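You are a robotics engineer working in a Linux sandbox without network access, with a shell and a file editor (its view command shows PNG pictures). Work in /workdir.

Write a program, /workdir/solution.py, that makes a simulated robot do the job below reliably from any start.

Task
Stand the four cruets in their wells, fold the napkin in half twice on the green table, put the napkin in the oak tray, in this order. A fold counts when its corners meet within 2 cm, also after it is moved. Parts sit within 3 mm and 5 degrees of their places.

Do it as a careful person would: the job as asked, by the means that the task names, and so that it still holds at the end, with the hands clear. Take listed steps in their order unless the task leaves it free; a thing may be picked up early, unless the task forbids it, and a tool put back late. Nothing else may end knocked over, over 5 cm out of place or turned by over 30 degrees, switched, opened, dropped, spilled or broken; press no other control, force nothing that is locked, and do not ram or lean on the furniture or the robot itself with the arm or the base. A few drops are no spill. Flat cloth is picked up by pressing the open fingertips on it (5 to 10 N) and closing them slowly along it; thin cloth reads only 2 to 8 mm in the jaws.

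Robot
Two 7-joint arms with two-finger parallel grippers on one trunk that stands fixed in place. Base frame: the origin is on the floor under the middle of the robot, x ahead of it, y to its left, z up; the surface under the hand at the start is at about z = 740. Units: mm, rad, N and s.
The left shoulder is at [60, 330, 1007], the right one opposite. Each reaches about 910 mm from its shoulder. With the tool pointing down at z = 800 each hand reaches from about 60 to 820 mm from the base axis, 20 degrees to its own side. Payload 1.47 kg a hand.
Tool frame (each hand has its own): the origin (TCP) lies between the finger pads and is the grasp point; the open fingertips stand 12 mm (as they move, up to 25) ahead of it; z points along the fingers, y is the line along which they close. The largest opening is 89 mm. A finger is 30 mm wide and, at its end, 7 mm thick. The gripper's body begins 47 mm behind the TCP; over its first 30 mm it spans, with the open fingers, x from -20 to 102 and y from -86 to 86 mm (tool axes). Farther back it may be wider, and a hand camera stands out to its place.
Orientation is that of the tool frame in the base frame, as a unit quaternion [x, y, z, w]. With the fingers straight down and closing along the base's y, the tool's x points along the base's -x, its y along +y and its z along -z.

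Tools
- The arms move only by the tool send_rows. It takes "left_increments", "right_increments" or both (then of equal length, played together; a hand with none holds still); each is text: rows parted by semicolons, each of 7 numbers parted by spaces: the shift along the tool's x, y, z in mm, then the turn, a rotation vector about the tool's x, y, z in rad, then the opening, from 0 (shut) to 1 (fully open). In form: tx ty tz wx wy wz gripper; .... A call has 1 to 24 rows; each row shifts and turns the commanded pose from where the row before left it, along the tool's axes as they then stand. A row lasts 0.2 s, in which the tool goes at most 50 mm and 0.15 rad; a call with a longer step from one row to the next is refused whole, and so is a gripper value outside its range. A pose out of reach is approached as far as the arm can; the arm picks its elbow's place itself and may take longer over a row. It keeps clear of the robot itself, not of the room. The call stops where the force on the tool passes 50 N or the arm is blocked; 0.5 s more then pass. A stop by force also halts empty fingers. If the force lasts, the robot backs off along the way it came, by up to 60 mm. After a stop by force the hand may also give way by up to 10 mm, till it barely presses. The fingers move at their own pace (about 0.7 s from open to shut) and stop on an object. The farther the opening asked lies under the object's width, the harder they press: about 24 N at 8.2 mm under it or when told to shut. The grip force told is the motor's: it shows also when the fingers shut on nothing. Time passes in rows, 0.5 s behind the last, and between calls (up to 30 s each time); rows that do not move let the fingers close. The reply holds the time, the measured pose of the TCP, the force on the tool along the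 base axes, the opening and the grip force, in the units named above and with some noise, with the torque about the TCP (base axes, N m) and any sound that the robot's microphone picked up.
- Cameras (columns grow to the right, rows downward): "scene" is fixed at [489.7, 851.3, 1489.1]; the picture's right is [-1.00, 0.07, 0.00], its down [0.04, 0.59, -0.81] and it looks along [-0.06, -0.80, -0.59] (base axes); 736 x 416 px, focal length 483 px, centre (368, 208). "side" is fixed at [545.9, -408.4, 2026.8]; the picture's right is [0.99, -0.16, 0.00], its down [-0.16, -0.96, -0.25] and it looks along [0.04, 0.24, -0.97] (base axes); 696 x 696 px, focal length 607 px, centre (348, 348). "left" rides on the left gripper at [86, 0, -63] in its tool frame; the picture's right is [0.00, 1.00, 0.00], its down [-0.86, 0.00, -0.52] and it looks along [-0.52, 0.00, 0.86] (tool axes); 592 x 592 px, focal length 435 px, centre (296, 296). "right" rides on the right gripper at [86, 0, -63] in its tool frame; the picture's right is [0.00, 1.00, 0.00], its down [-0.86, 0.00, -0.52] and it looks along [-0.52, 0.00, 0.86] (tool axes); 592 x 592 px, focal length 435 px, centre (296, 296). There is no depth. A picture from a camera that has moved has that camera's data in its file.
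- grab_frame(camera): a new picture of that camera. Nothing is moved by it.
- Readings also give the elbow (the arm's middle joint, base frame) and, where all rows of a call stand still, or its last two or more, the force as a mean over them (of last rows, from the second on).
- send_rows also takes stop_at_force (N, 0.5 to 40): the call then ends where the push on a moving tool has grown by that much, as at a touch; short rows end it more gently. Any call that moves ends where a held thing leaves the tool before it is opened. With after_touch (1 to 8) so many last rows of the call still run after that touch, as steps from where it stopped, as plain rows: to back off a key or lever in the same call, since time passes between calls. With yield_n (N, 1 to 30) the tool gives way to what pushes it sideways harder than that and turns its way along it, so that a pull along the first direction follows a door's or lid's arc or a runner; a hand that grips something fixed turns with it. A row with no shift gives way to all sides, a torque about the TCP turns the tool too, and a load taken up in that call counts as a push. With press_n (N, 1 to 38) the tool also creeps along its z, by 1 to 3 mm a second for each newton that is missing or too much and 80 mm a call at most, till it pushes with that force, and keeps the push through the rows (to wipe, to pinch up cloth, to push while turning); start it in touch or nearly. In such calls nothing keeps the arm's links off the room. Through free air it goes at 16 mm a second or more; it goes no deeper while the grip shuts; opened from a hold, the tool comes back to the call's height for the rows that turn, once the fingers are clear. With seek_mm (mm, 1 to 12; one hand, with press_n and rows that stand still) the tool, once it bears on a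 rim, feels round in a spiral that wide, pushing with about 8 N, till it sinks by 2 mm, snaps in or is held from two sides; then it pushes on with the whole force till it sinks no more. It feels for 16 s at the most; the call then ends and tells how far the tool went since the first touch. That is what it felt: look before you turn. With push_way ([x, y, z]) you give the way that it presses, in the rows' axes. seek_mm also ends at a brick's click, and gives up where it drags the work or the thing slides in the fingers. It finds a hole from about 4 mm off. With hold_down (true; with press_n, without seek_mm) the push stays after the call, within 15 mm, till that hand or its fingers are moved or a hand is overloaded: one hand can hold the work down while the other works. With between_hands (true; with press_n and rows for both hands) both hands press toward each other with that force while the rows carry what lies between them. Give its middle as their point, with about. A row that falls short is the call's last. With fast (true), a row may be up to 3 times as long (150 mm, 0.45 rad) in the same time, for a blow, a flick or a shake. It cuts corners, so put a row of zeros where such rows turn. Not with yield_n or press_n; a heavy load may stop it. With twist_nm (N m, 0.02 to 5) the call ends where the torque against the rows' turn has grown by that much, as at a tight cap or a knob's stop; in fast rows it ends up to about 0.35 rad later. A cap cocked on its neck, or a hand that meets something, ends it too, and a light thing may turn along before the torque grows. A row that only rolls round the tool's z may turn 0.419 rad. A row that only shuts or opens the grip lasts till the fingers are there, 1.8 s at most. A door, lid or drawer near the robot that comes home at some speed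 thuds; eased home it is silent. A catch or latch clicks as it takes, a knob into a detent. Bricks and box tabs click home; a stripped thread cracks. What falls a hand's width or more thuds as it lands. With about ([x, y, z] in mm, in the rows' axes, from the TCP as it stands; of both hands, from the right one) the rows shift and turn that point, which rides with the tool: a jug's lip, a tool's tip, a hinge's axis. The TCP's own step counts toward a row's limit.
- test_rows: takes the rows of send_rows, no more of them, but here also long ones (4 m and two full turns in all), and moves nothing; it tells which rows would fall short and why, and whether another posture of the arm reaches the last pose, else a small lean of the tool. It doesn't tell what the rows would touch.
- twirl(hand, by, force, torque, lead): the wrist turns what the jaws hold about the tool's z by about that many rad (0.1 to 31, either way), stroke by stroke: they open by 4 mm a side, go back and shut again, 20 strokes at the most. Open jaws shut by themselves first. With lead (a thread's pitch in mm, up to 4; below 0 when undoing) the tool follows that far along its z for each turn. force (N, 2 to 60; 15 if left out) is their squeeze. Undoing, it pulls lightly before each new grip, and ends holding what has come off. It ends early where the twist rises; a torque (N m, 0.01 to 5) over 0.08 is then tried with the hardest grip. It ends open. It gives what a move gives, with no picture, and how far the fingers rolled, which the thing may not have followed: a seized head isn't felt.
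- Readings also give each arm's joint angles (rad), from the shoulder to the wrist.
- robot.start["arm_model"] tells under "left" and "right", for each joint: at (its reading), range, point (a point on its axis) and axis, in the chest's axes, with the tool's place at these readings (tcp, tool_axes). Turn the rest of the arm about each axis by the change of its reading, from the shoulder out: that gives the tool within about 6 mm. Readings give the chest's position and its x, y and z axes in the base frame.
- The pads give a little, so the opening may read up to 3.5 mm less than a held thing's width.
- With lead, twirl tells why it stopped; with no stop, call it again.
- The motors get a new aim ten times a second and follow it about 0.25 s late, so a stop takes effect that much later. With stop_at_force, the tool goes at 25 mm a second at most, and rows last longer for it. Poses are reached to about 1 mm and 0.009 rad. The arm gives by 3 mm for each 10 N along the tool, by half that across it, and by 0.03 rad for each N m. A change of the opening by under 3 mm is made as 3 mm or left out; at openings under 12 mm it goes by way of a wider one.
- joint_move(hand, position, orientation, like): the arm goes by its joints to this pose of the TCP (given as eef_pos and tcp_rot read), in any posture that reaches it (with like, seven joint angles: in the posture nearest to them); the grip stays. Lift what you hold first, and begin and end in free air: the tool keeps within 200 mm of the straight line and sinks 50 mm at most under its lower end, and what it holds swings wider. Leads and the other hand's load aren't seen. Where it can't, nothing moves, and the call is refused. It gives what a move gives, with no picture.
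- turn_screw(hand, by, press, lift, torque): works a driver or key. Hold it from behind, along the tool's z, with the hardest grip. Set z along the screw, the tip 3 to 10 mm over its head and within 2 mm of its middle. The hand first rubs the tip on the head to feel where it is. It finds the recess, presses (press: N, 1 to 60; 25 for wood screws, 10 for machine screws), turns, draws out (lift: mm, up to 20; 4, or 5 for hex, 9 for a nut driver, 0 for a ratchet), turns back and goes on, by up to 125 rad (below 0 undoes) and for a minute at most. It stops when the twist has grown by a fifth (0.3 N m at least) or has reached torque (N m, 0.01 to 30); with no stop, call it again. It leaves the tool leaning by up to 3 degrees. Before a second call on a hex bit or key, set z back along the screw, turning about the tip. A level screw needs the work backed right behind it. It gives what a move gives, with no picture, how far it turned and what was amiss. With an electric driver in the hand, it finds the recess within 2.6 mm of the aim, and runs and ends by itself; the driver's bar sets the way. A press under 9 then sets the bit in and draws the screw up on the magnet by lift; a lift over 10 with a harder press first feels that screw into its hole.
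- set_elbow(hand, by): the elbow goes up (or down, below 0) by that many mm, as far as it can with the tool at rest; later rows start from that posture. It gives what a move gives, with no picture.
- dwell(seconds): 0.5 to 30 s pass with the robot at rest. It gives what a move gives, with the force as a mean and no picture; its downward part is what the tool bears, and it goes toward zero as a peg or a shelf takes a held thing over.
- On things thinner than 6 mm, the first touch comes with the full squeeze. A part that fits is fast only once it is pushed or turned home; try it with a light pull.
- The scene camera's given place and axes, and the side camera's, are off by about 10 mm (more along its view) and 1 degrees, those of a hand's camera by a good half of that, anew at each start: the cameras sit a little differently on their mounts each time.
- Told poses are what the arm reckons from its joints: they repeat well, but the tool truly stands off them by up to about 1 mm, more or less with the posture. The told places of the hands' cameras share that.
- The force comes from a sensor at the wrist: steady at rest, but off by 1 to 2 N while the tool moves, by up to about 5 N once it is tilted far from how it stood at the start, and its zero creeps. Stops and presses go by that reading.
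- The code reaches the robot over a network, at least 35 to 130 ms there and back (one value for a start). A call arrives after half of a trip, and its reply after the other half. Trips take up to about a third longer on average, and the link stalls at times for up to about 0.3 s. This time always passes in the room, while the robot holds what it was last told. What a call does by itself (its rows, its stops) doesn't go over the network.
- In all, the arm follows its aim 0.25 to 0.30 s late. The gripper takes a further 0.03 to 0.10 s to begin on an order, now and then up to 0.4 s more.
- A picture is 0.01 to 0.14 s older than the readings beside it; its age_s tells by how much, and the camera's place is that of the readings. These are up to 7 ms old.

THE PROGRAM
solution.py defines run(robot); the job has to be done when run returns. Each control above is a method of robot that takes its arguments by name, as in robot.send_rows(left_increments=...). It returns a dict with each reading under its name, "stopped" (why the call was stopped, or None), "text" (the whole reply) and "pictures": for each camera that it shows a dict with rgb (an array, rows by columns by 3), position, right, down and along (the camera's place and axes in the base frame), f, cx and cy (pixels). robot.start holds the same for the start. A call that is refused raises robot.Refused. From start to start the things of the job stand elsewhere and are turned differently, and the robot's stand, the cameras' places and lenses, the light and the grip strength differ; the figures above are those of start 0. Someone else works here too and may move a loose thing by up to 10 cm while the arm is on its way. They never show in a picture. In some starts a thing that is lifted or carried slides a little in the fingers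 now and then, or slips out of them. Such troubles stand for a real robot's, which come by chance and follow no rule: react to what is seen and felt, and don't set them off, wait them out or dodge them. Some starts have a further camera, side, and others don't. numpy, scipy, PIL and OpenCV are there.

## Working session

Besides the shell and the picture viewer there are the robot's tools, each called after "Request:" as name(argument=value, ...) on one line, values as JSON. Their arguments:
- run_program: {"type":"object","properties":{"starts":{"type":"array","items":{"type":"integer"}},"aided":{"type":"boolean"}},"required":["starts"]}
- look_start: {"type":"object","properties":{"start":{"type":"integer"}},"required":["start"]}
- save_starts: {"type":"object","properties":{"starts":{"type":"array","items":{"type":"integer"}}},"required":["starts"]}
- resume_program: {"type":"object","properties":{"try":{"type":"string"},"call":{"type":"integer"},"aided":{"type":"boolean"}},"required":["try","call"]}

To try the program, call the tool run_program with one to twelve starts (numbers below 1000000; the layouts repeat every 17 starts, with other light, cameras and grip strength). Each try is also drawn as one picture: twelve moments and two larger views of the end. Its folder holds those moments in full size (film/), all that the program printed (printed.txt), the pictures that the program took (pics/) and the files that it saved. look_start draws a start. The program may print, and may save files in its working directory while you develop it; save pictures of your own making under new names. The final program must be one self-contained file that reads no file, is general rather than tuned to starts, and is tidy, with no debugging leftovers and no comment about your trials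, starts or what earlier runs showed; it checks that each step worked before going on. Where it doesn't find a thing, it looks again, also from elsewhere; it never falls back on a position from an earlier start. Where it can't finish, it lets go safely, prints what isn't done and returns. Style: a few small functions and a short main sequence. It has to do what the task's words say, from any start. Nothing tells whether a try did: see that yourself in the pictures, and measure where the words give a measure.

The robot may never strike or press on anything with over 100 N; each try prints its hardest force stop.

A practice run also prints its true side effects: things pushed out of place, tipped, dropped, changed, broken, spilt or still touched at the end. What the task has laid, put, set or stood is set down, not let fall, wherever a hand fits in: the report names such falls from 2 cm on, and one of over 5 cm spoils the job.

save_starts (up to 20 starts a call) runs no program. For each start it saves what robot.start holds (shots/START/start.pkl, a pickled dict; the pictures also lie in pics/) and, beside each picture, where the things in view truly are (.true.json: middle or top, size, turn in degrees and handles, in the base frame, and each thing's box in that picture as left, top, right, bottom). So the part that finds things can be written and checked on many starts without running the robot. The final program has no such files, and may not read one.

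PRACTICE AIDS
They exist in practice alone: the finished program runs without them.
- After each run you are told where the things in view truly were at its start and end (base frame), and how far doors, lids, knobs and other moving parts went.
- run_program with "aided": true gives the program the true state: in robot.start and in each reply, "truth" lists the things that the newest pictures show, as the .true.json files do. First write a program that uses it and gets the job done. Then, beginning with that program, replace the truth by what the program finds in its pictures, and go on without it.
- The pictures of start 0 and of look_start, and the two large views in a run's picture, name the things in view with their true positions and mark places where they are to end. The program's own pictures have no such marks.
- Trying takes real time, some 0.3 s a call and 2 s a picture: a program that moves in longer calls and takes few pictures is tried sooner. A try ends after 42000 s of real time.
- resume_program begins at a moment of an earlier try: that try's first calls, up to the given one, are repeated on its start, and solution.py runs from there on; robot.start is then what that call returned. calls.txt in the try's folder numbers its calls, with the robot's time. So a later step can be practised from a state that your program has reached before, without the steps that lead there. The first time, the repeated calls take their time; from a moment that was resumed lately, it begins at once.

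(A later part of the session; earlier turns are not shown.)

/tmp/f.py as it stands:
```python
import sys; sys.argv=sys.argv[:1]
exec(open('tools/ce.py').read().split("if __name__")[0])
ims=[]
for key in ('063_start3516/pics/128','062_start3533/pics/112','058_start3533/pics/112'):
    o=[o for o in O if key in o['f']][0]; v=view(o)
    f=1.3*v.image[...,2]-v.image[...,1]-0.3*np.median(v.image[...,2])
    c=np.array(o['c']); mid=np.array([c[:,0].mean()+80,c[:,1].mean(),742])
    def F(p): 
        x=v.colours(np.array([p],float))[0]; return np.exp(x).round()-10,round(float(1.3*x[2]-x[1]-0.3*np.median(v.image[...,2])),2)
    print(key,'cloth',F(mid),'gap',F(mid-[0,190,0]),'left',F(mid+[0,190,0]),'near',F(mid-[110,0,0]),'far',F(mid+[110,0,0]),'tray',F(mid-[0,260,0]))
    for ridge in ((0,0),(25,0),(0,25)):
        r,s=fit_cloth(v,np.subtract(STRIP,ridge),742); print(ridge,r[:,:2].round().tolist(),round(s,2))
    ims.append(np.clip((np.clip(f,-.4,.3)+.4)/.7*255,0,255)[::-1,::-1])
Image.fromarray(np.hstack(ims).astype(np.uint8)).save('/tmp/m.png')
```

```bash
cd /workdir && cat src/g_cloth_steps.py && cat tools/build.sh
```

```text
# ---------------------------------------------------------------- the napkin

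WHOLE, STRIP, PACK = (NAPKIN, NAPKIN), (NAPKIN / 2, NAPKIN), (NAPKIN / 2, NAPKIN / 2)
FOLDING_PLACE = np.array([570.0, 10.0])     # of the first crease: there both hands reach all of the strip


def find_napkin(bot, scene, size):
    """Look at the napkin from the robot's side, until it lies in the middle of the view."""
    guess = on_tray(scene.tray, 20, 360, TABLE) if scene.napkin is None else scene.napkin.mean(axis=0)
    guesses = [guess, guess + [0, 170, 0], guess - [0, 170, 0], guess + [120, 0, 0]]
    for _ in range(6):
        middle = guesses.pop(0)
        view = bot.look_from(RIGHT, at(middle - [130, 0, 0], 1120), 0)
        corners, share = spot_cloth(view, size, TABLE + 2)
        if corners is not None and norm((corners.mean(axis=0) - middle)[:2]) < 50:
            scene.napkin, scene.straight = corners, share
            return
        if corners is not None:
            guesses.insert(0, corners.mean(axis=0))
        if not guesses:
            break
    raise Failed("the napkin is not to be seen")


def squeeze(bot, hands):
    """Fingers that bear on the table may stop short of their full force: let them take hold anew."""
    for _ in range(4):
        anew = {hand: [(bot.pos(hand), bot.rot(hand), gap) for gap in (bot.gap(hand) + 5, 0, 0)]
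                for hand in hands if bot.now[hand + "_grasp_force"] < 15}
        if anew:
            bot.play(anew)


def thickness(bot, hand):
    """Of the cloth between the fingers, as it would read under their full force."""
    return bot.gap(hand) - (28 - bot.now[hand + "_grasp_force"]) / 50


def bear_on(bot, spots, opening, force):
    """Come down until the fingertips press on the cloth, at {hand: (point, rotation, ...)}."""
    for above in (40, 3):
        bot.line({hand: (point - rot.apply([0, 0, tip(opening)]) + UP * above, rot, opening)
                  for hand, (point, rot, *_) in spots.items()}, step=25)
    bot.grip(spots, [opening] * 3, press_n=force)


def slide(bot, spots, opening, rows, force, late=None):
    """Open or close the fingers in so many steps, while their tips bear on the cloth; one hand may begin late."""
    paths, wait = {}, 3 if late else 0
    for hand, (_, rot, drift) in spots.items():
        before = bot.asked[hand]
        gaps = np.interp(np.arange(1, rows + wait + 2) - wait * (hand == late), [0, rows], [before, opening])
        shifts = [drift * (before - gap) + rot.apply([0, 0, tip(before) - tip(gap)]) for gap in gaps]
        paths[hand] = [(bot.pos(hand) + shift + [0.1 * (-1) ** row, 0, 0], bot.rot(hand), gap)
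                       for row, (shift, gap) in enumerate(zip(shifts, gaps))]
    bot.play(paths, press_n=force)


def pinch(bot, spots, opening, force, rows, least, late=None):
    """Press the open fingertips on the cloth and close them along it; tells whether they hold enough of it.

    That is judged after a small lift, since friction on the table can hold the fingers apart. If they do not,
    they spread it out again. spots is {hand: (point, rotation, its drift for each mm that the fingers close)},
    least is {hand: thickness}."""
    bear_on(bot, spots, opening, force)
    slide(bot, spots, 0, rows, force, late)
    squeeze(bot, spots)
    bot.play({hand: [(bot.pos(hand) + UP * 18, bot.rot(hand), 0)] * 5 for hand in spots})
    if all(least[hand] <= thickness(bot, hand) < 6 for hand in spots):
        return True
    bot.line({hand: (bot.pos(hand) - UP * 17, None, None) for hand in spots}, step=6)
    bot.grip(spots, [0, 0], press_n=8)
    slide(bot, spots, 70, 3, 8)
    release(bot, spots, UP * 40, 70)
    return False


def release(bot, hands, away, opening=24):
    """Open the fingers, draw them off the cloth and lift them."""
    for _ in range(2):
        if not bot.line({hand: (bot.pos(hand) + UP * 3, None, opening) for hand in hands}):
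            break
    bot.line({hand: (bot.pos(hand) + away, None, opening) for hand in hands}, step=30)
    upright = {hand: down(heading_of(bot.rot(hand).apply([-1, 0, 0]))) for hand in hands}
    bot.line({hand: (at(bot.pos(hand), ALOFT), upright[hand], OPEN) for hand in hands})


def lay(bot, ends, rots, heading, lean):
    """Lift the cloth by its middle line so that it hangs doubled, draw it down on the table and let go."""
    paths = {hand: [] for hand in ends}
    for t in np.linspace(0, 1, 13):
        ahead, height = (np.interp(t, [0, 0.4, 0.92, 1], way) for way in ([-235, -135, -14, 0], [162, 140, 15, 10]))
        trailing = Rot.from_rotvec(unit(heading + 90) * np.radians(lean * max(0, t - 0.3) / 0.7))
        for hand, end in ends.items():
            rot = trailing * rots[hand]
            paths[hand].append((end + unit(heading) * ahead + UP * height - rot.apply([0, 0, 25]), rot, 0))
    bot.line({hand: (bot.pos(hand) + UP * 158, None, None) for hand in ends}, step=30)
    bot.line({hand: (path[0][0] + UP * 14, path[0][1], None) for hand, path in paths.items()}, step=30)
    bot.play(paths)
    release(bot, ends, UP * 60 + unit(heading) * 35)


def is_neat(scene, size):
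    """Where the corners do not meet, the outline is crooked or not the size of the folded napkin."""
    sides = excess(scene.napkin, size)
    return scene.straight > 0.75 and abs(sides).max() < 20 and abs(sides.mean(axis=0)).max() < 12


def span(bot, right, left, inside):
    """Bring the hands over the two ends of a line across the napkin; gives their spots on it."""
    spots = {hand: (at(end - unit(heading_of(outward)) * inside, TABLE + 1), down(heading_of(outward)), 0)
             for hand, end, outward in ((RIGHT, right, right - left), (LEFT, left, left - right))}
    for hand, (point, rot, _) in spots.items():
        bot.swing(hand, at(point, ALOFT), rot)
    return spots


def smooth(bot, right, left, by):
    """Bear on both ends of a line across the napkin, and stroke outward by that much in all."""
    stroke = unit(heading_of(left - right)) * by / 2
    bear_on(bot, span(bot, right, left, 55), 24, 5)
    bot.line({hand: (bot.pos(hand) + stroke * SIDE[hand], None, None) for hand in SIDE}, step=3, press_n=5)
    release(bot, SIDE, UP * 40)


def flatten(bot, scene, size):
    """Look at the napkin, and smooth its shorter diagonal for as long as ridges make it too short or too narrow."""
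    find_napkin(bot, scene, size)
    for _ in range(5):
        if excess(scene.napkin, size).mean(axis=0).min() > (-13 if size == WHOLE else -9):
            return
        if scene.straight < 0.4:
            raise Failed("the napkin is too rumpled to be smoothed")
        right, left = min(scene.napkin[[0, 2]], scene.napkin[[3, 1]], key=lambda ends: norm(ends[1] - ends[0]))
        smooth(bot, right, left, np.clip(norm(size) + 4 - norm(left - right), 8, 50))
        find_napkin(bot, scene, size)


def lay_strip(bot, scene):
    """Take the napkin at both ends of its middle line and lay it down as a strip."""
    far_right, far_left, near_left, near_right = scene.napkin
    spots = span(bot, (far_right + near_right) / 2, (far_left + near_left) / 2, 24)
    if not pinch(bot, spots, 46, 6, 10, {LEFT: 1.0, RIGHT: 1.0}):
        return False
    crease = at(np.maximum(FOLDING_PLACE, scene.tray[:2] + [30, 330]), TABLE)
    ends = {hand: crease + [0, 145 * SIDE[hand], 0] for hand in SIDE}
    lay(bot, ends, {LEFT: down(90), RIGHT: down(-90)}, 0, 25)
    scene.napkin = np.array([crease - [65, 0, 0]] * 4)
    return True


def fold_once(bot, scene):
    for _ in range(4):
        flatten(bot, scene, WHOLE)
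        if lay_strip(bot, scene):
            flatten(bot, scene, STRIP)
            if is_neat(scene, STRIP):
                return
            raise Failed("the corners of the first fold do not meet")
    raise Failed("the fingers get no hold of the napkin")


def lay_pack(bot, scene):
    """Take the strip across its middle and lay it down doubled.

    The fingertips lean and bear with their outer corners, so that they gather the lower layer too. The hand at
    the crease closes first, or else the upper layer would swing toward the open edge and roll the crease."""
    far_right, far_left, near_left, near_right = scene.napkin
    yaw = heading_of(far_left + near_left - far_right - near_right) - 90
    middle, half = scene.napkin.mean(axis=0), np.mean(lengths(scene.napkin)[1::2]) / 2
    far = middle + unit(yaw) * (half - 18) + unit(yaw + 90) * 1.4 + UP * 1.8
    near = middle - unit(yaw) * (half - 22) - unit(yaw + 90) * 1.5 + UP * 2.5
    spots = {LEFT: (far, down(yaw + 180, 10, yaw + 180), 0), RIGHT: (near, down(yaw, 14, yaw), 0)}
    bot.swing(LEFT, far + [30, 200, 190], down(yaw + 180), -180)
    bot.swing(RIGHT, near + UP * 130, down(yaw), -35)
    bot.go(LEFT, far + UP * 130)
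    held = pinch(bot, spots, 48, 10, 1, {LEFT: 2.2, RIGHT: 2.75}, late=RIGHT)
    if held:
        crease = np.array([FOLDING_PLACE[0] - 65, middle[1] - 40, TABLE])
        ends = {hand: crease + [(norm(far - near) / 2 + 1) * SIDE[hand], 0, 0] for hand in SIDE}
        lay(bot, ends, {LEFT: down(180, 10, 180), RIGHT: down(0, 14, 0)}, -90, 15)
        scene.napkin = np.array([crease + [0, 70, 0]] * 4)
    bot.go(LEFT, bot.pos(LEFT) + [0, 350, 30])
    return held


def take_pack(bot, scene):
    """The right hand takes the folded napkin by its last crease, and lifts that a little."""
    for _ in range(4):
        far_right, _, _, near_right = scene.napkin
        inward = unit(heading_of(far_right - near_right) + 90)
        point, rot = at((far_right + near_right) / 2 + inward * 5, TABLE + 4), down(heading_of(inward) + 90)
        bot.swing(RIGHT, at(point, ALOFT), rot, 120)
        if pinch(bot, {RIGHT: (point, rot, inward / 2)}, 50, 12, 10, {RIGHT: 2.55}):
            bot.go(RIGHT, at(bot.pos(RIGHT) - inward * 10, TABLE + 50), step=20)
            return
        find_napkin(bot, scene, PACK)
    raise Failed("the fingers get no hold of the folded napkin")


def restore_strip(bot, scene):
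    """A grip that missed leaves a ridge in the upper layer, which the outline does not show: stroke the open edge."""
    find_napkin(bot, scene, STRIP)
    smooth(bot, *(0.8 * scene.napkin[[3, 2]] + 0.2 * scene.napkin[[0, 1]]), 40)
    flatten(bot, scene, STRIP)


def fold_again(bot, scene):
    for _ in range(8):
        if lay_pack(bot, scene):
            find_napkin(bot, scene, PACK)
            if is_neat(scene, PACK):
                return
            raise Failed("the corners of the second fold do not meet")
        restore_strip(bot, scene)
    raise Failed("the fingers do not get hold of both layers of the napkin")


def put_in_tray(bot, scene):
    """Draw the folded napkin over the rim and into the compartment."""
    find_tray(bot, scene)
    take_pack(bot, scene)
    for left, z in ((190, 90), (60, 90), (-65, 50)):
        bot.go(RIGHT, on_tray(scene.tray, COMPARTMENT_AHEAD + 2, left, TABLE + z), down(scene.tray[2] - 180), step=20)
    onward = unit(scene.tray[2] - 90)
    bot.go(RIGHT, bot.pos(RIGHT) + onward * 10, None, 30, step=5)
    bot.go(RIGHT, bot.pos(RIGHT) + onward * 15 + UP * 40, step=10)
    bot.go(RIGHT, on_tray(scene.tray, 20, 100, ALOFT), None, OPEN, step=30)
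    view = bot.look_from(RIGHT, on_tray(scene.tray, 70, 100, 1080), -90, PARK[RIGHT][2])
    scene.napkin, scene.straight = spot_cloth(view, PACK, FLOOR + 4)
    middle = on_tray(scene.tray, COMPARTMENT_AHEAD, 0, FLOOR)
    if scene.napkin is None or norm(scene.napkin.mean(axis=0) - middle) > 35:
        raise Failed("the napkin does not lie in the compartment")
    if not is_neat(scene, PACK):
        raise Failed("the corners of the napkin have come apart on the way into the tray")


# ---------------------------------------------------------------- the job

STEPS = ((stand_cruets, "stand the cruets in their wells"), (fold_once, "fold the napkin in half"),
         (fold_again, "fold it in half again"), (put_in_tray, "put it in the tray"))


def let_go(bot):
    """Set down what the hands may hold, and lift them clear."""
    for hand in SIDE:
        if bot.asked[hand] == 0 and bot.gap(hand) > 1:
            bot.go(hand, at(bot.pos(hand), TABLE + 35), stop_at_force=5)
        bot.grip([hand], [min(OPEN, bot.gap(hand) + 20)])
        bot.go(hand, at(bot.pos(hand), max(ALOFT, bot.pos(hand)[2])))


def run(robot):
    bot, scene = Bot(robot), Scene()
    for index, (step, _) in enumerate(STEPS):
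        try:
            step(bot, scene)
        except (Failed, robot.Refused) as trouble:
            let_go(bot)
            print(f"Stopped: {trouble}. Not done: {'; '.join(name for _, name in STEPS[index:])}.")
            return
    print("The cruets stand in their wells and the folded napkin lies in the tray.")
#!/bin/bash
cd /workdir; cat src/*.py > solution.py; for f in "$@"; do cat dev/$f.py >> solution.py; done; python3 -m py_compile solution.py && wc -l solution.py
```

```bash
cd /workdir && tools/build.sh && cp solution.py solution_v9.py && diff solution_v8.py solution_v9.py; grep -n "truth\|open(\|debug\|imwrite" solution.py
```

```text
1257 solution.py
1042,1049c1042,1051
< def slide(bot, spots, opening, rows, force):
<     """Open or close the fingers in so many steps, while their tips bear on the cloth."""
<     def shift(hand, gap):
<         (_, rot, drift), before = spots[hand], bot.asked[hand]
<         return drift * (before - gap) + rot.apply([0, 0, tip(before) - tip(gap)])
<     bot.play({hand: [(bot.pos(hand) + shift(hand, gap) + [0.1 * (-1) ** row, 0, 0], bot.rot(hand), gap)
<                      for row, gap in enumerate([*np.linspace(bot.asked[hand], opening, rows + 1)[1:], opening])]
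<               for hand in spots}, press_n=force)
---
> def slide(bot, spots, opening, rows, force, late=None):
>     """Open or close the fingers in so many steps, while their tips bear on the cloth; one hand may begin late."""
>     paths, wait = {}, 3 if late else 0
>     for hand, (_, rot, drift) in spots.items():
>         before = bot.asked[hand]
>         gaps = np.interp(np.arange(1, rows + wait + 2) - wait * (hand == late), [0, rows], [before, opening])
>         shifts = [drift * (before - gap) + rot.apply([0, 0, tip(before) - tip(gap)]) for gap in gaps]
>         paths[hand] = [(bot.pos(hand) + shift + [0.1 * (-1) ** row, 0, 0], bot.rot(hand), gap)
>                        for row, (shift, gap) in enumerate(zip(shifts, gaps))]
>     bot.play(paths, press_n=force)
1052c1054
< def pinch(bot, spots, opening, force, rows, least):
---
> def pinch(bot, spots, opening, force, rows, least, late=None):
1059c1061
<     slide(bot, spots, 0, rows, force)
---
>     slide(bot, spots, 0, rows, force, late)
1111,1114c1113,1115
< def smooth(bot, scene, size):
<     """Bear on both ends of the shorter diagonal and stroke outward, by as much as it is too short."""
<     right, left = min(scene.napkin[[0, 2]], scene.napkin[[3, 1]], key=lambda ends: norm(ends[1] - ends[0]))
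<     stroke = unit(heading_of(left - right)) * np.clip(norm(size) + 4 - norm(left - right), 8, 50) / 2
---
> def smooth(bot, right, left, by):
>     """Bear on both ends of a line across the napkin, and stroke outward by that much in all."""
>     stroke = unit(heading_of(left - right)) * by / 2
1121c1122
<     """Look at the napkin, and smooth it for as long as ridges make it too short or too narrow."""
---
>     """Look at the napkin, and smooth its shorter diagonal for as long as ridges make it too short or too narrow."""
1128c1129,1130
<         smooth(bot, scene, size)
---
>         right, left = min(scene.napkin[[0, 2]], scene.napkin[[3, 1]], key=lambda ends: norm(ends[1] - ends[0]))
>         smooth(bot, right, left, np.clip(norm(size) + 4 - norm(left - right), 8, 50))
1159c1161,1162
<     The fingertips lean and bear with their outer corners, so that they gather the lower layer too."""
---
>     The fingertips lean and bear with their outer corners, so that they gather the lower layer too. The hand at
>     the crease closes first, or else the upper layer would swing toward the open edge and roll the crease."""
1169c1172
<     held = pinch(bot, spots, 48, 10, 1, {LEFT: 2.2, RIGHT: 2.75})
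---
>     held = pinch(bot, spots, 48, 10, 1, {LEFT: 2.2, RIGHT: 2.75}, late=RIGHT)
1192a1196,1202
> def restore_strip(bot, scene):
>     """A grip that missed leaves a ridge in the upper layer, which the outline does not show: stroke the open edge."""
>     find_napkin(bot, scene, STRIP)
>     smooth(bot, *(0.8 * scene.napkin[[3, 2]] + 0.2 * scene.napkin[[0, 1]]), 40)
>     flatten(bot, scene, STRIP)
> 
> 
1200c1210
<         flatten(bot, scene, STRIP)
---
>         restore_strip(bot, scene)
```

Request:
run_program(starts=[3693,3694,3695,3696,3697,3698,3699,3700,3701,3702,3703,3704])

```text
start 3693: the program ran to its end; ended at 437 s after 296 calls; force stops 0; side effects: none; picture: runs/092_start3693/film.png
truly, at the start (base frame, mm): salt shaker middle [575.0, 254.0, 771.0], turned 114.0 degrees; pepper shaker middle [456.0, 369.0, 773.0], turned 58.0 degrees; vinegar cruet middle [427.0, 229.0, 785.0], turned -125.0 degrees; oil cruet middle [605.0, 356.0, 785.0], turned -62.0 degrees; napkin middle [563.0, 6.0, 741.0], its own corners [[766.0, -120.0, 741.0], [689.0, 205.0, 741.0], [362.0, 130.0, 741.0], [435.0, -193.0, 741.0]], 100% lying open; green table top [745.0, -33.0, 740.0], turned 90.0 degrees; oak tray top [524.0, -330.0, 748.0], turned 90.0 degrees; oak tray middle [560.0, -330.0, 752.0], turned -90.0 degrees
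truly, at the end (base frame, mm): salt shaker middle [680.0, -233.0, 779.0], turned 99.0 degrees; pepper shaker middle [680.0, -287.0, 781.0], turned 27.0 degrees; vinegar cruet middle [680.0, -349.0, 793.0], turned -167.0 degrees; oil cruet middle [680.0, -416.0, 793.0], turned -84.0 degrees; napkin middle [524.0, -330.0, 750.0], its own corners [[448.0, -247.0, 749.0], [446.0, -248.0, 750.0], [445.0, -246.0, 751.0], [447.0, -250.0, 749.0]], 26% lying open; green table top [745.0, -33.0, 740.0], turned 90.0 degrees; oak tray top [524.0, -330.0, 748.0], turned 90.0 degrees; oak tray middle [560.0, -330.0, 752.0], turned -90.0 degrees; tray leaflet middle [968.0, -187.0, 873.0], turned -73.0 degrees
The cruets stand in their wells and the folded napkin lies in the tray.

start 3694: the program ran to its end; ended at 374 s after 262 calls; force stops 0; side effects: none; picture: runs/092_start3694/film.png
truly, at the start (base frame, mm): salt shaker middle [573.0, 268.0, 771.0], turned 22.0 degrees; pepper shaker middle [443.0, 366.0, 773.0], turned 58.0 degrees; vinegar cruet middle [382.0, 187.0, 785.0], turned 175.0 degrees; oil cruet middle [310.0, 232.0, 785.0], turned -35.0 degrees; napkin middle [445.0, -18.0, 741.0], its own corners [[636.0, -160.0, 741.0], [586.0, 173.0, 741.0], [254.0, 122.0, 741.0], [300.0, -205.0, 741.0]], 100% lying open; green table top [595.0, -83.0, 740.0], turned 90.0 degrees; oak tray top [374.0, -380.0, 748.0], turned 90.0 degrees; oak tray middle [410.0, -380.0, 752.0], turned -90.0 degrees; tray leaflet middle [770.0, -246.0, 873.0], turned -98.0 degrees
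truly, at the end (base frame, mm): salt shaker middle [530.0, -281.0, 779.0], turned 5.0 degrees; pepper shaker middle [530.0, -337.0, 781.0], turned 32.0 degrees; vinegar cruet middle [530.0, -399.0, 793.0], turned 146.0 degrees; oil cruet middle [529.0, -465.0, 793.0], turned -32.0 degrees; napkin middle [372.0, -378.0, 750.0], its own corners [[296.0, -295.0, 750.0], [293.0, -295.0, 750.0], [292.0, -295.0, 751.0], [296.0, -297.0, 749.0]], 26% lying open; green table top [595.0, -83.0, 740.0], turned 90.0 degrees; oak tray top [374.0, -379.0, 748.0], turned 90.0 degrees; oak tray middle [410.0, -379.0, 752.0], turned -90.0 degrees; tray leaflet middle [770.0, -246.0, 873.0], turned -98.0 degrees
The cruets stand in their wells and the folded napkin lies in the tray.

start 3695: the program ran to its end; ended at 404 s after 296 calls; force stops 0; side effects: none; picture: runs/092_start3695/film.png
truly, at the start (base frame, mm): salt shaker middle [663.0, 227.0, 771.0], turned 57.0 degrees; pepper shaker middle [487.0, 255.0, 773.0], turned 172.0 degrees; vinegar cruet middle [361.0, 366.0, 785.0], turned -7.0 degrees; oil cruet middle [251.0, 401.0, 785.0], turned -129.0 degrees; napkin middle [408.0, 55.0, 741.0], its own corners [[592.0, -96.0, 741.0], [558.0, 238.0, 741.0], [224.0, 204.0, 741.0], [254.0, -125.0, 741.0]], 100% lying open; green table top [595.0, -33.0, 740.0], turned 90.0 degrees; oak tray top [374.0, -330.0, 748.0], turned 90.0 degrees; oak tray middle [410.0, -330.0, 752.0], turned -90.0 degrees; tray leaflet middle [780.0, -297.0, 873.0], turned -95.0 degrees
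truly, at the end (base frame, mm): salt shaker middle [530.0, -234.0, 779.0], turned 34.0 degrees; pepper shaker middle [531.0, -289.0, 781.0], turned 145.0 degrees; vinegar cruet middle [531.0, -349.0, 793.0], turned -52.0 degrees; oil cruet middle [530.0, -416.0, 793.0], turned 172.0 degrees; napkin middle [379.0, -332.0, 750.0], its own corners [[306.0, -246.0, 749.0], [304.0, -245.0, 750.0], [303.0, -246.0, 751.0], [304.0, -252.0, 749.0]], 26% lying open; green table top [595.0, -33.0, 740.0], turned 90.0 degrees; oak tray top [374.0, -330.0, 748.0], turned 90.0 degrees; oak tray middle [410.0, -330.0, 752.0], turned -90.0 degrees; tray leaflet middle [780.0, -297.0, 873.0], turned -95.0 degrees
The cruets stand in their wells and the folded napkin lies in the tray.

start 3696: the program ran to its end; ended at 377 s after 258 calls; force stops 0; side effects: none; picture: runs/092_start3696/film.png
truly, at the start (base frame, mm): salt shaker middle [503.0, 254.0, 771.0], turned 40.0 degrees; pepper shaker middle [486.0, 147.0, 773.0], turned 158.0 degrees; vinegar cruet middle [672.0, 227.0, 785.0], turned -104.0 degrees; oil cruet middle [411.0, 114.0, 785.0], turned 61.0 degrees; napkin middle [595.0, -68.0, 741.0], its own corners [[786.0, -210.0, 741.0], [736.0, 123.0, 741.0], [404.0, 72.0, 741.0], [450.0, -255.0, 741.0]], 100% lying open; green table top [745.0, -133.0, 740.0], turned 90.0 degrees; oak tray top [524.0, -430.0, 748.0], turned 90.0 degrees; oak tray middle [560.0, -430.0, 752.0], turned -90.0 degrees
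truly, at the end (base frame, mm): salt shaker middle [680.0, -333.0, 779.0], turned 38.0 degrees; pepper shaker middle [680.0, -387.0, 781.0], turned -159.0 degrees; vinegar cruet middle [680.0, -449.0, 793.0], turned -106.0 degrees; oil cruet middle [681.0, -517.0, 793.0], turned 59.0 degrees; napkin middle [523.0, -428.0, 750.0], its own corners [[446.0, -346.0, 750.0], [443.0, -346.0, 751.0], [442.0, -345.0, 752.0], [446.0, -347.0, 749.0]], 26% lying open; green table top [745.0, -133.0, 740.0], turned 90.0 degrees; oak tray top [524.0, -430.0, 748.0], turned 90.0 degrees; oak tray middle [560.0, -430.0, 752.0], turned -90.0 degrees; tray leaflet middle [917.0, -282.0, 873.0], turned -94.0 degrees
The cruets stand in their wells and the folded napkin lies in the tray.

start 3697: the program ran to its end; ended at 430 s after 304 calls; force stops 0; side effects: none; picture: runs/092_start3697/film.png
truly, at the start (base frame, mm): salt shaker middle [315.0, 330.0, 771.0], turned -113.0 degrees; pepper shaker middle [484.0, 406.0, 773.0], turned 5.0 degrees; vinegar cruet middle [437.0, 273.0, 785.0], turned 61.0 degrees; oil cruet middle [549.0, 380.0, 785.0], turned -164.0 degrees; napkin middle [428.0, 4.0, 741.0], its own corners [[613.0, -146.0, 741.0], [577.0, 188.0, 741.0], [243.0, 152.0, 741.0], [275.0, -177.0, 741.0]], 100% lying open; green table top [595.0, -33.0, 740.0], turned 90.0 degrees; oak tray top [374.0, -330.0, 748.0], turned 90.0 degrees; oak tray middle [410.0, -330.0, 752.0], turned -90.0 degrees; tray leaflet middle [802.0, -276.0, 873.0], turned -79.0 degrees
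truly, at the end (base frame, mm): salt shaker middle [530.0, -233.0, 779.0], turned -110.0 degrees; pepper shaker middle [531.0, -288.0, 781.0], turned -5.0 degrees; vinegar cruet middle [529.0, -349.0, 793.0], turned 48.0 degrees; oil cruet middle [530.0, -414.0, 793.0], turned 168.0 degrees; napkin middle [373.0, -330.0, 750.0], its own corners [[296.0, -248.0, 750.0], [294.0, -247.0, 751.0], [293.0, -248.0, 752.0], [296.0, -250.0, 749.0]], 25% lying open; green table top [595.0, -33.0, 740.0], turned 90.0 degrees; oak tray top [374.0, -329.0, 748.0], turned 90.0 degrees; oak tray middle [410.0, -329.0, 752.0], turned -90.0 degrees; tray leaflet middle [802.0, -276.0, 873.0], turned -79.0 degrees
The cruets stand in their wells and the folded napkin lies in the tray.

start 3698: the program ran to its end; ended at 469 s after 326 calls; force stops 0; side effects: none; picture: runs/092_start3698/film.png
truly, at the start (base frame, mm): salt shaker middle [593.0, 268.0, 771.0], turned 111.0 degrees; pepper shaker middle [343.0, 316.0, 773.0], turned -168.0 degrees; vinegar cruet middle [490.0, 387.0, 785.0], turned 0.0 degrees; oil cruet middle [766.0, 340.0, 785.0], turned -51.0 degrees; napkin middle [447.0, 63.0, 741.0], its own corners [[642.0, -75.0, 741.0], [583.0, 256.0, 741.0], [254.0, 198.0, 741.0], [307.0, -129.0, 741.0]], 100% lying open; green table top [645.0, -33.0, 740.0], turned 90.0 degrees; oak tray top [424.0, -330.0, 748.0], turned 90.0 degrees; oak tray middle [460.0, -330.0, 752.0], turned -90.0 degrees
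truly, at the end (base frame, mm): salt shaker middle [581.0, -232.0, 779.0], turned 102.0 degrees; pepper shaker middle [580.0, -287.0, 781.0], turned 146.0 degrees; vinegar cruet middle [580.0, -349.0, 793.0], turned -33.0 degrees; oil cruet middle [581.0, -417.0, 793.0], turned -75.0 degrees; napkin middle [424.0, -328.0, 750.0], its own corners [[348.0, -244.0, 750.0], [347.0, -243.0, 751.0], [347.0, -242.0, 752.0], [349.0, -246.0, 749.0]], 26% lying open; oak tray top [424.0, -330.0, 748.0], turned 90.0 degrees; oak tray middle [460.0, -330.0, 752.0], turned -90.0 degrees; tray leaflet middle [850.0, -193.0, 873.0], turned -98.0 degrees
The cruets stand in their wells and the folded napkin lies in the tray.

start 3699: the program ran to its end; ended at 352 s after 246 calls; force stops 0; side effects: none; picture: runs/092_start3699/film.png
truly, at the start (base frame, mm): salt shaker middle [468.0, 98.0, 772.0], turned -145.0 degrees; pepper shaker middle [372.0, 79.0, 774.0], turned -16.0 degrees; vinegar cruet middle [440.0, 207.0, 785.0], turned 92.0 degrees; oil cruet middle [516.0, 232.0, 785.0], turned -21.0 degrees; napkin middle [410.0, -77.0, 742.0], its own corners [[610.0, -204.0, 741.0], [540.0, 114.0, 741.0], [213.0, 50.0, 741.0], [278.0, -273.0, 741.0]], 98% lying open; green table top [595.0, -183.0, 740.0], turned 90.0 degrees; oak tray top [374.0, -480.0, 748.0], turned 90.0 degrees; oak tray middle [410.0, -480.0, 752.0], turned -90.0 degrees
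truly, at the end (base frame, mm): salt shaker middle [529.0, -383.0, 779.0], turned -113.0 degrees; pepper shaker middle [529.0, -440.0, 781.0], turned -19.0 degrees; vinegar cruet middle [530.0, -500.0, 793.0], turned 8.0 degrees; oil cruet middle [529.0, -567.0, 793.0], turned -50.0 degrees; napkin middle [374.0, -477.0, 750.0], its own corners [[298.0, -393.0, 749.0], [298.0, -392.0, 750.0], [297.0, -392.0, 751.0], [298.0, -396.0, 749.0]], 26% lying open; green table top [595.0, -183.0, 740.0], turned 90.0 degrees; oak tray top [374.0, -480.0, 748.0], turned 90.0 degrees; oak tray middle [410.0, -480.0, 752.0], turned -90.0 degrees; tray leaflet middle [811.0, -372.0, 873.0], turned -99.0 degrees
The cruets stand in their wells and the folded napkin lies in the tray.

start 3700: the program ran to its end; ended at 425 s after 279 calls; force stops 0; side effects: none; picture: runs/092_start3700/film.png
truly, at the start (base frame, mm): salt shaker middle [424.0, 228.0, 771.0], turned 151.0 degrees; pepper shaker middle [724.0, 218.0, 773.0], turned 13.0 degrees; vinegar cruet middle [520.0, 232.0, 785.0], turned 95.0 degrees; oil cruet middle [713.0, 292.0, 785.0], turned -131.0 degrees; napkin middle [518.0, 11.0, 741.0], its own corners [[707.0, -134.0, 741.0], [661.0, 200.0, 741.0], [329.0, 154.0, 741.0], [371.0, -174.0, 741.0]], 100% lying open; green table top [695.0, -33.0, 740.0], turned 90.0 degrees; oak tray top [474.0, -330.0, 748.0], turned 90.0 degrees; oak tray middle [510.0, -330.0, 752.0], turned -90.0 degrees
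truly, at the end (base frame, mm): salt shaker middle [630.0, -233.0, 779.0], turned -150.0 degrees; pepper shaker middle [631.0, -288.0, 781.0], turned 7.0 degrees; vinegar cruet middle [631.0, -350.0, 793.0], turned 93.0 degrees; oil cruet middle [631.0, -416.0, 793.0], turned -147.0 degrees; napkin middle [472.0, -327.0, 750.0], its own corners [[394.0, -245.0, 749.0], [392.0, -245.0, 750.0], [391.0, -245.0, 751.0], [393.0, -248.0, 749.0]], 26% lying open; green table top [695.0, -33.0, 740.0], turned 90.0 degrees; oak tray top [474.0, -330.0, 748.0], turned 90.0 degrees; oak tray middle [510.0, -330.0, 752.0], turned -90.0 degrees; tray leaflet middle [928.0, -227.0, 873.0], turned -94.0 degrees
The cruets stand in their wells and the folded napkin lies in the tray.

start 3701: the program ran to its end; ended at 417 s after 282 calls; force stops 0; side effects: none; picture: runs/092_start3701/film.png
truly, at the start (base frame, mm): salt shaker middle [403.0, 198.0, 771.0], turned -10.0 degrees; pepper shaker middle [772.0, 210.0, 773.0], turned -160.0 degrees; vinegar cruet middle [435.0, 279.0, 785.0], turned -93.0 degrees; oil cruet middle [553.0, 280.0, 785.0], turned 90.0 degrees; napkin middle [595.0, -18.0, 741.0], its own corners [[786.0, -160.0, 741.0], [736.0, 172.0, 741.0], [404.0, 122.0, 741.0], [450.0, -206.0, 741.0]], 100% lying open; green table top [745.0, -83.0, 740.0], turned 90.0 degrees; oak tray top [524.0, -380.0, 748.0], turned 90.0 degrees; oak tray middle [560.0, -380.0, 752.0], turned -90.0 degrees
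truly, at the end (base frame, mm): salt shaker middle [680.0, -282.0, 779.0], turned -17.0 degrees; pepper shaker middle [680.0, -336.0, 781.0], turned -174.0 degrees; vinegar cruet middle [679.0, -399.0, 793.0], turned -106.0 degrees; oil cruet middle [679.0, -466.0, 793.0], turned 76.0 degrees; napkin middle [524.0, -380.0, 750.0], its own corners [[446.0, -297.0, 749.0], [446.0, -296.0, 750.0], [444.0, -296.0, 751.0], [446.0, -302.0, 749.0]], 25% lying open; green table top [745.0, -83.0, 740.0], turned 90.0 degrees; oak tray top [524.0, -379.0, 748.0], turned 90.0 degrees; oak tray middle [560.0, -379.0, 752.0], turned -90.0 degrees; tray leaflet middle [934.0, -325.0, 873.0], turned -95.0 degrees
The cruets stand in their wells and the folded napkin lies in the tray.

start 3702: the program ran to its end; ended at 431 s after 287 calls; force stops 0; side effects: none; picture: runs/092_start3702/film.png
truly, at the start (base frame, mm): salt shaker middle [390.0, 163.0, 771.0], turned -85.0 degrees; pepper shaker middle [387.0, 339.0, 773.0], turned -53.0 degrees; vinegar cruet middle [342.0, 250.0, 785.0], turned -61.0 degrees; oil cruet middle [699.0, 331.0, 785.0], turned 25.0 degrees; napkin middle [417.0, -29.0, 741.0], its own corners [[605.0, -175.0, 741.0], [562.0, 158.0, 741.0], [229.0, 115.0, 741.0], [268.0, -213.0, 741.0]], 100% lying open; green table top [595.0, -83.0, 740.0], turned 90.0 degrees; oak tray top [374.0, -380.0, 748.0], turned 90.0 degrees; tray leaflet middle [771.0, -316.0, 873.0], turned -97.0 degrees; oak tray middle [410.0, -380.0, 752.0], turned -90.0 degrees
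truly, at the end (base frame, mm): salt shaker middle [534.0, -284.0, 779.0], turned -82.0 degrees; pepper shaker middle [533.0, -341.0, 781.0], turned -108.0 degrees; vinegar cruet middle [534.0, -402.0, 793.0], turned -60.0 degrees; oil cruet middle [534.0, -470.0, 793.0], turned 11.0 degrees; napkin middle [376.0, -380.0, 750.0], its own corners [[300.0, -298.0, 749.0], [297.0, -297.0, 750.0], [296.0, -297.0, 751.0], [298.0, -301.0, 749.0]], 26% lying open; green table top [595.0, -83.0, 740.0], turned 90.0 degrees; oak tray top [377.0, -381.0, 748.0], turned 90.0 degrees; oak tray middle [413.0, -381.0, 752.0], turned -90.0 degrees; tray leaflet middle [771.0, -316.0, 873.0], turned -97.0 degrees
The cruets stand in their wells and the folded napkin lies in the tray.

start 3703: the program ran to its end; ended at 455 s after 307 calls; force stops 0; side effects: none; picture: runs/092_start3703/film.png
truly, at the start (base frame, mm): salt shaker middle [550.0, 281.0, 771.0], turned -129.0 degrees; pepper shaker middle [653.0, 342.0, 773.0], turned 91.0 degrees; vinegar cruet middle [408.0, 330.0, 785.0], turned 124.0 degrees; oil cruet middle [737.0, 279.0, 785.0], turned -90.0 degrees; napkin middle [521.0, 6.0, 741.0], its own corners [[701.0, -150.0, 741.0], [675.0, 186.0, 741.0], [341.0, 160.0, 741.0], [363.0, -170.0, 741.0]], 100% lying open; green table top [695.0, -33.0, 740.0], turned 90.0 degrees; oak tray top [474.0, -330.0, 748.0], turned 90.0 degrees; oak tray middle [510.0, -330.0, 752.0], turned -90.0 degrees
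truly, at the end (base frame, mm): salt shaker middle [631.0, -234.0, 779.0], turned -160.0 degrees; pepper shaker middle [630.0, -289.0, 781.0], turned 45.0 degrees; vinegar cruet middle [630.0, -349.0, 793.0], turned 108.0 degrees; oil cruet middle [631.0, -418.0, 793.0], turned -107.0 degrees; napkin middle [476.0, -327.0, 750.0], its own corners [[402.0, -242.0, 749.0], [402.0, -241.0, 750.0], [401.0, -240.0, 751.0], [400.0, -246.0, 749.0]], 26% lying open; green table top [695.0, -33.0, 740.0], turned 90.0 degrees; oak tray top [474.0, -330.0, 748.0], turned 90.0 degrees; oak tray middle [510.0, -330.0, 752.0], turned -90.0 degrees; tray leaflet middle [841.0, -302.0, 873.0], turned -93.0 degrees
The cruets stand in their wells and the folded napkin lies in the tray.

start 3704: the program ran to its end; ended at 422 s after 263 calls; force stops 0; side effects: none; picture: runs/092_start3704/film.png
truly, at the start (base frame, mm): salt shaker middle [736.0, 235.0, 771.0], turned -85.0 degrees; pepper shaker middle [496.0, 252.0, 773.0], turned -148.0 degrees; vinegar cruet middle [276.0, 271.0, 785.0], turned 28.0 degrees; oil cruet middle [433.0, 206.0, 785.0], turned -1.0 degrees; napkin middle [419.0, -33.0, 741.0], its own corners [[617.0, -167.0, 741.0], [552.0, 164.0, 741.0], [223.0, 98.0, 741.0], [283.0, -227.0, 741.0]], 100% lying open; green table top [595.0, -83.0, 740.0], turned 90.0 degrees; oak tray top [374.0, -380.0, 748.0], turned 90.0 degrees; oak tray middle [410.0, -380.0, 752.0], turned -90.0 degrees
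truly, at the end (base frame, mm): salt shaker middle [530.0, -282.0, 779.0], turned -100.0 degrees; pepper shaker middle [530.0, -338.0, 781.0], turned -147.0 degrees; vinegar cruet middle [531.0, -399.0, 793.0], turned 31.0 degrees; oil cruet middle [531.0, -468.0, 793.0], turned 5.0 degrees; napkin middle [375.0, -377.0, 750.0], its own corners [[296.0, -296.0, 749.0], [295.0, -296.0, 750.0], [294.0, -295.0, 751.0], [296.0, -299.0, 749.0]], 27% lying open; green table top [595.0, -83.0, 740.0], turned 90.0 degrees; oak tray top [374.0, -380.0, 748.0], turned 90.0 degrees; oak tray middle [410.0, -380.0, 752.0], turned -90.0 degrees; tray leaflet middle [796.0, -339.0, 873.0], turned -75.0 degrees
The cruets stand in their wells and the folded napkin lies in the tray.
```

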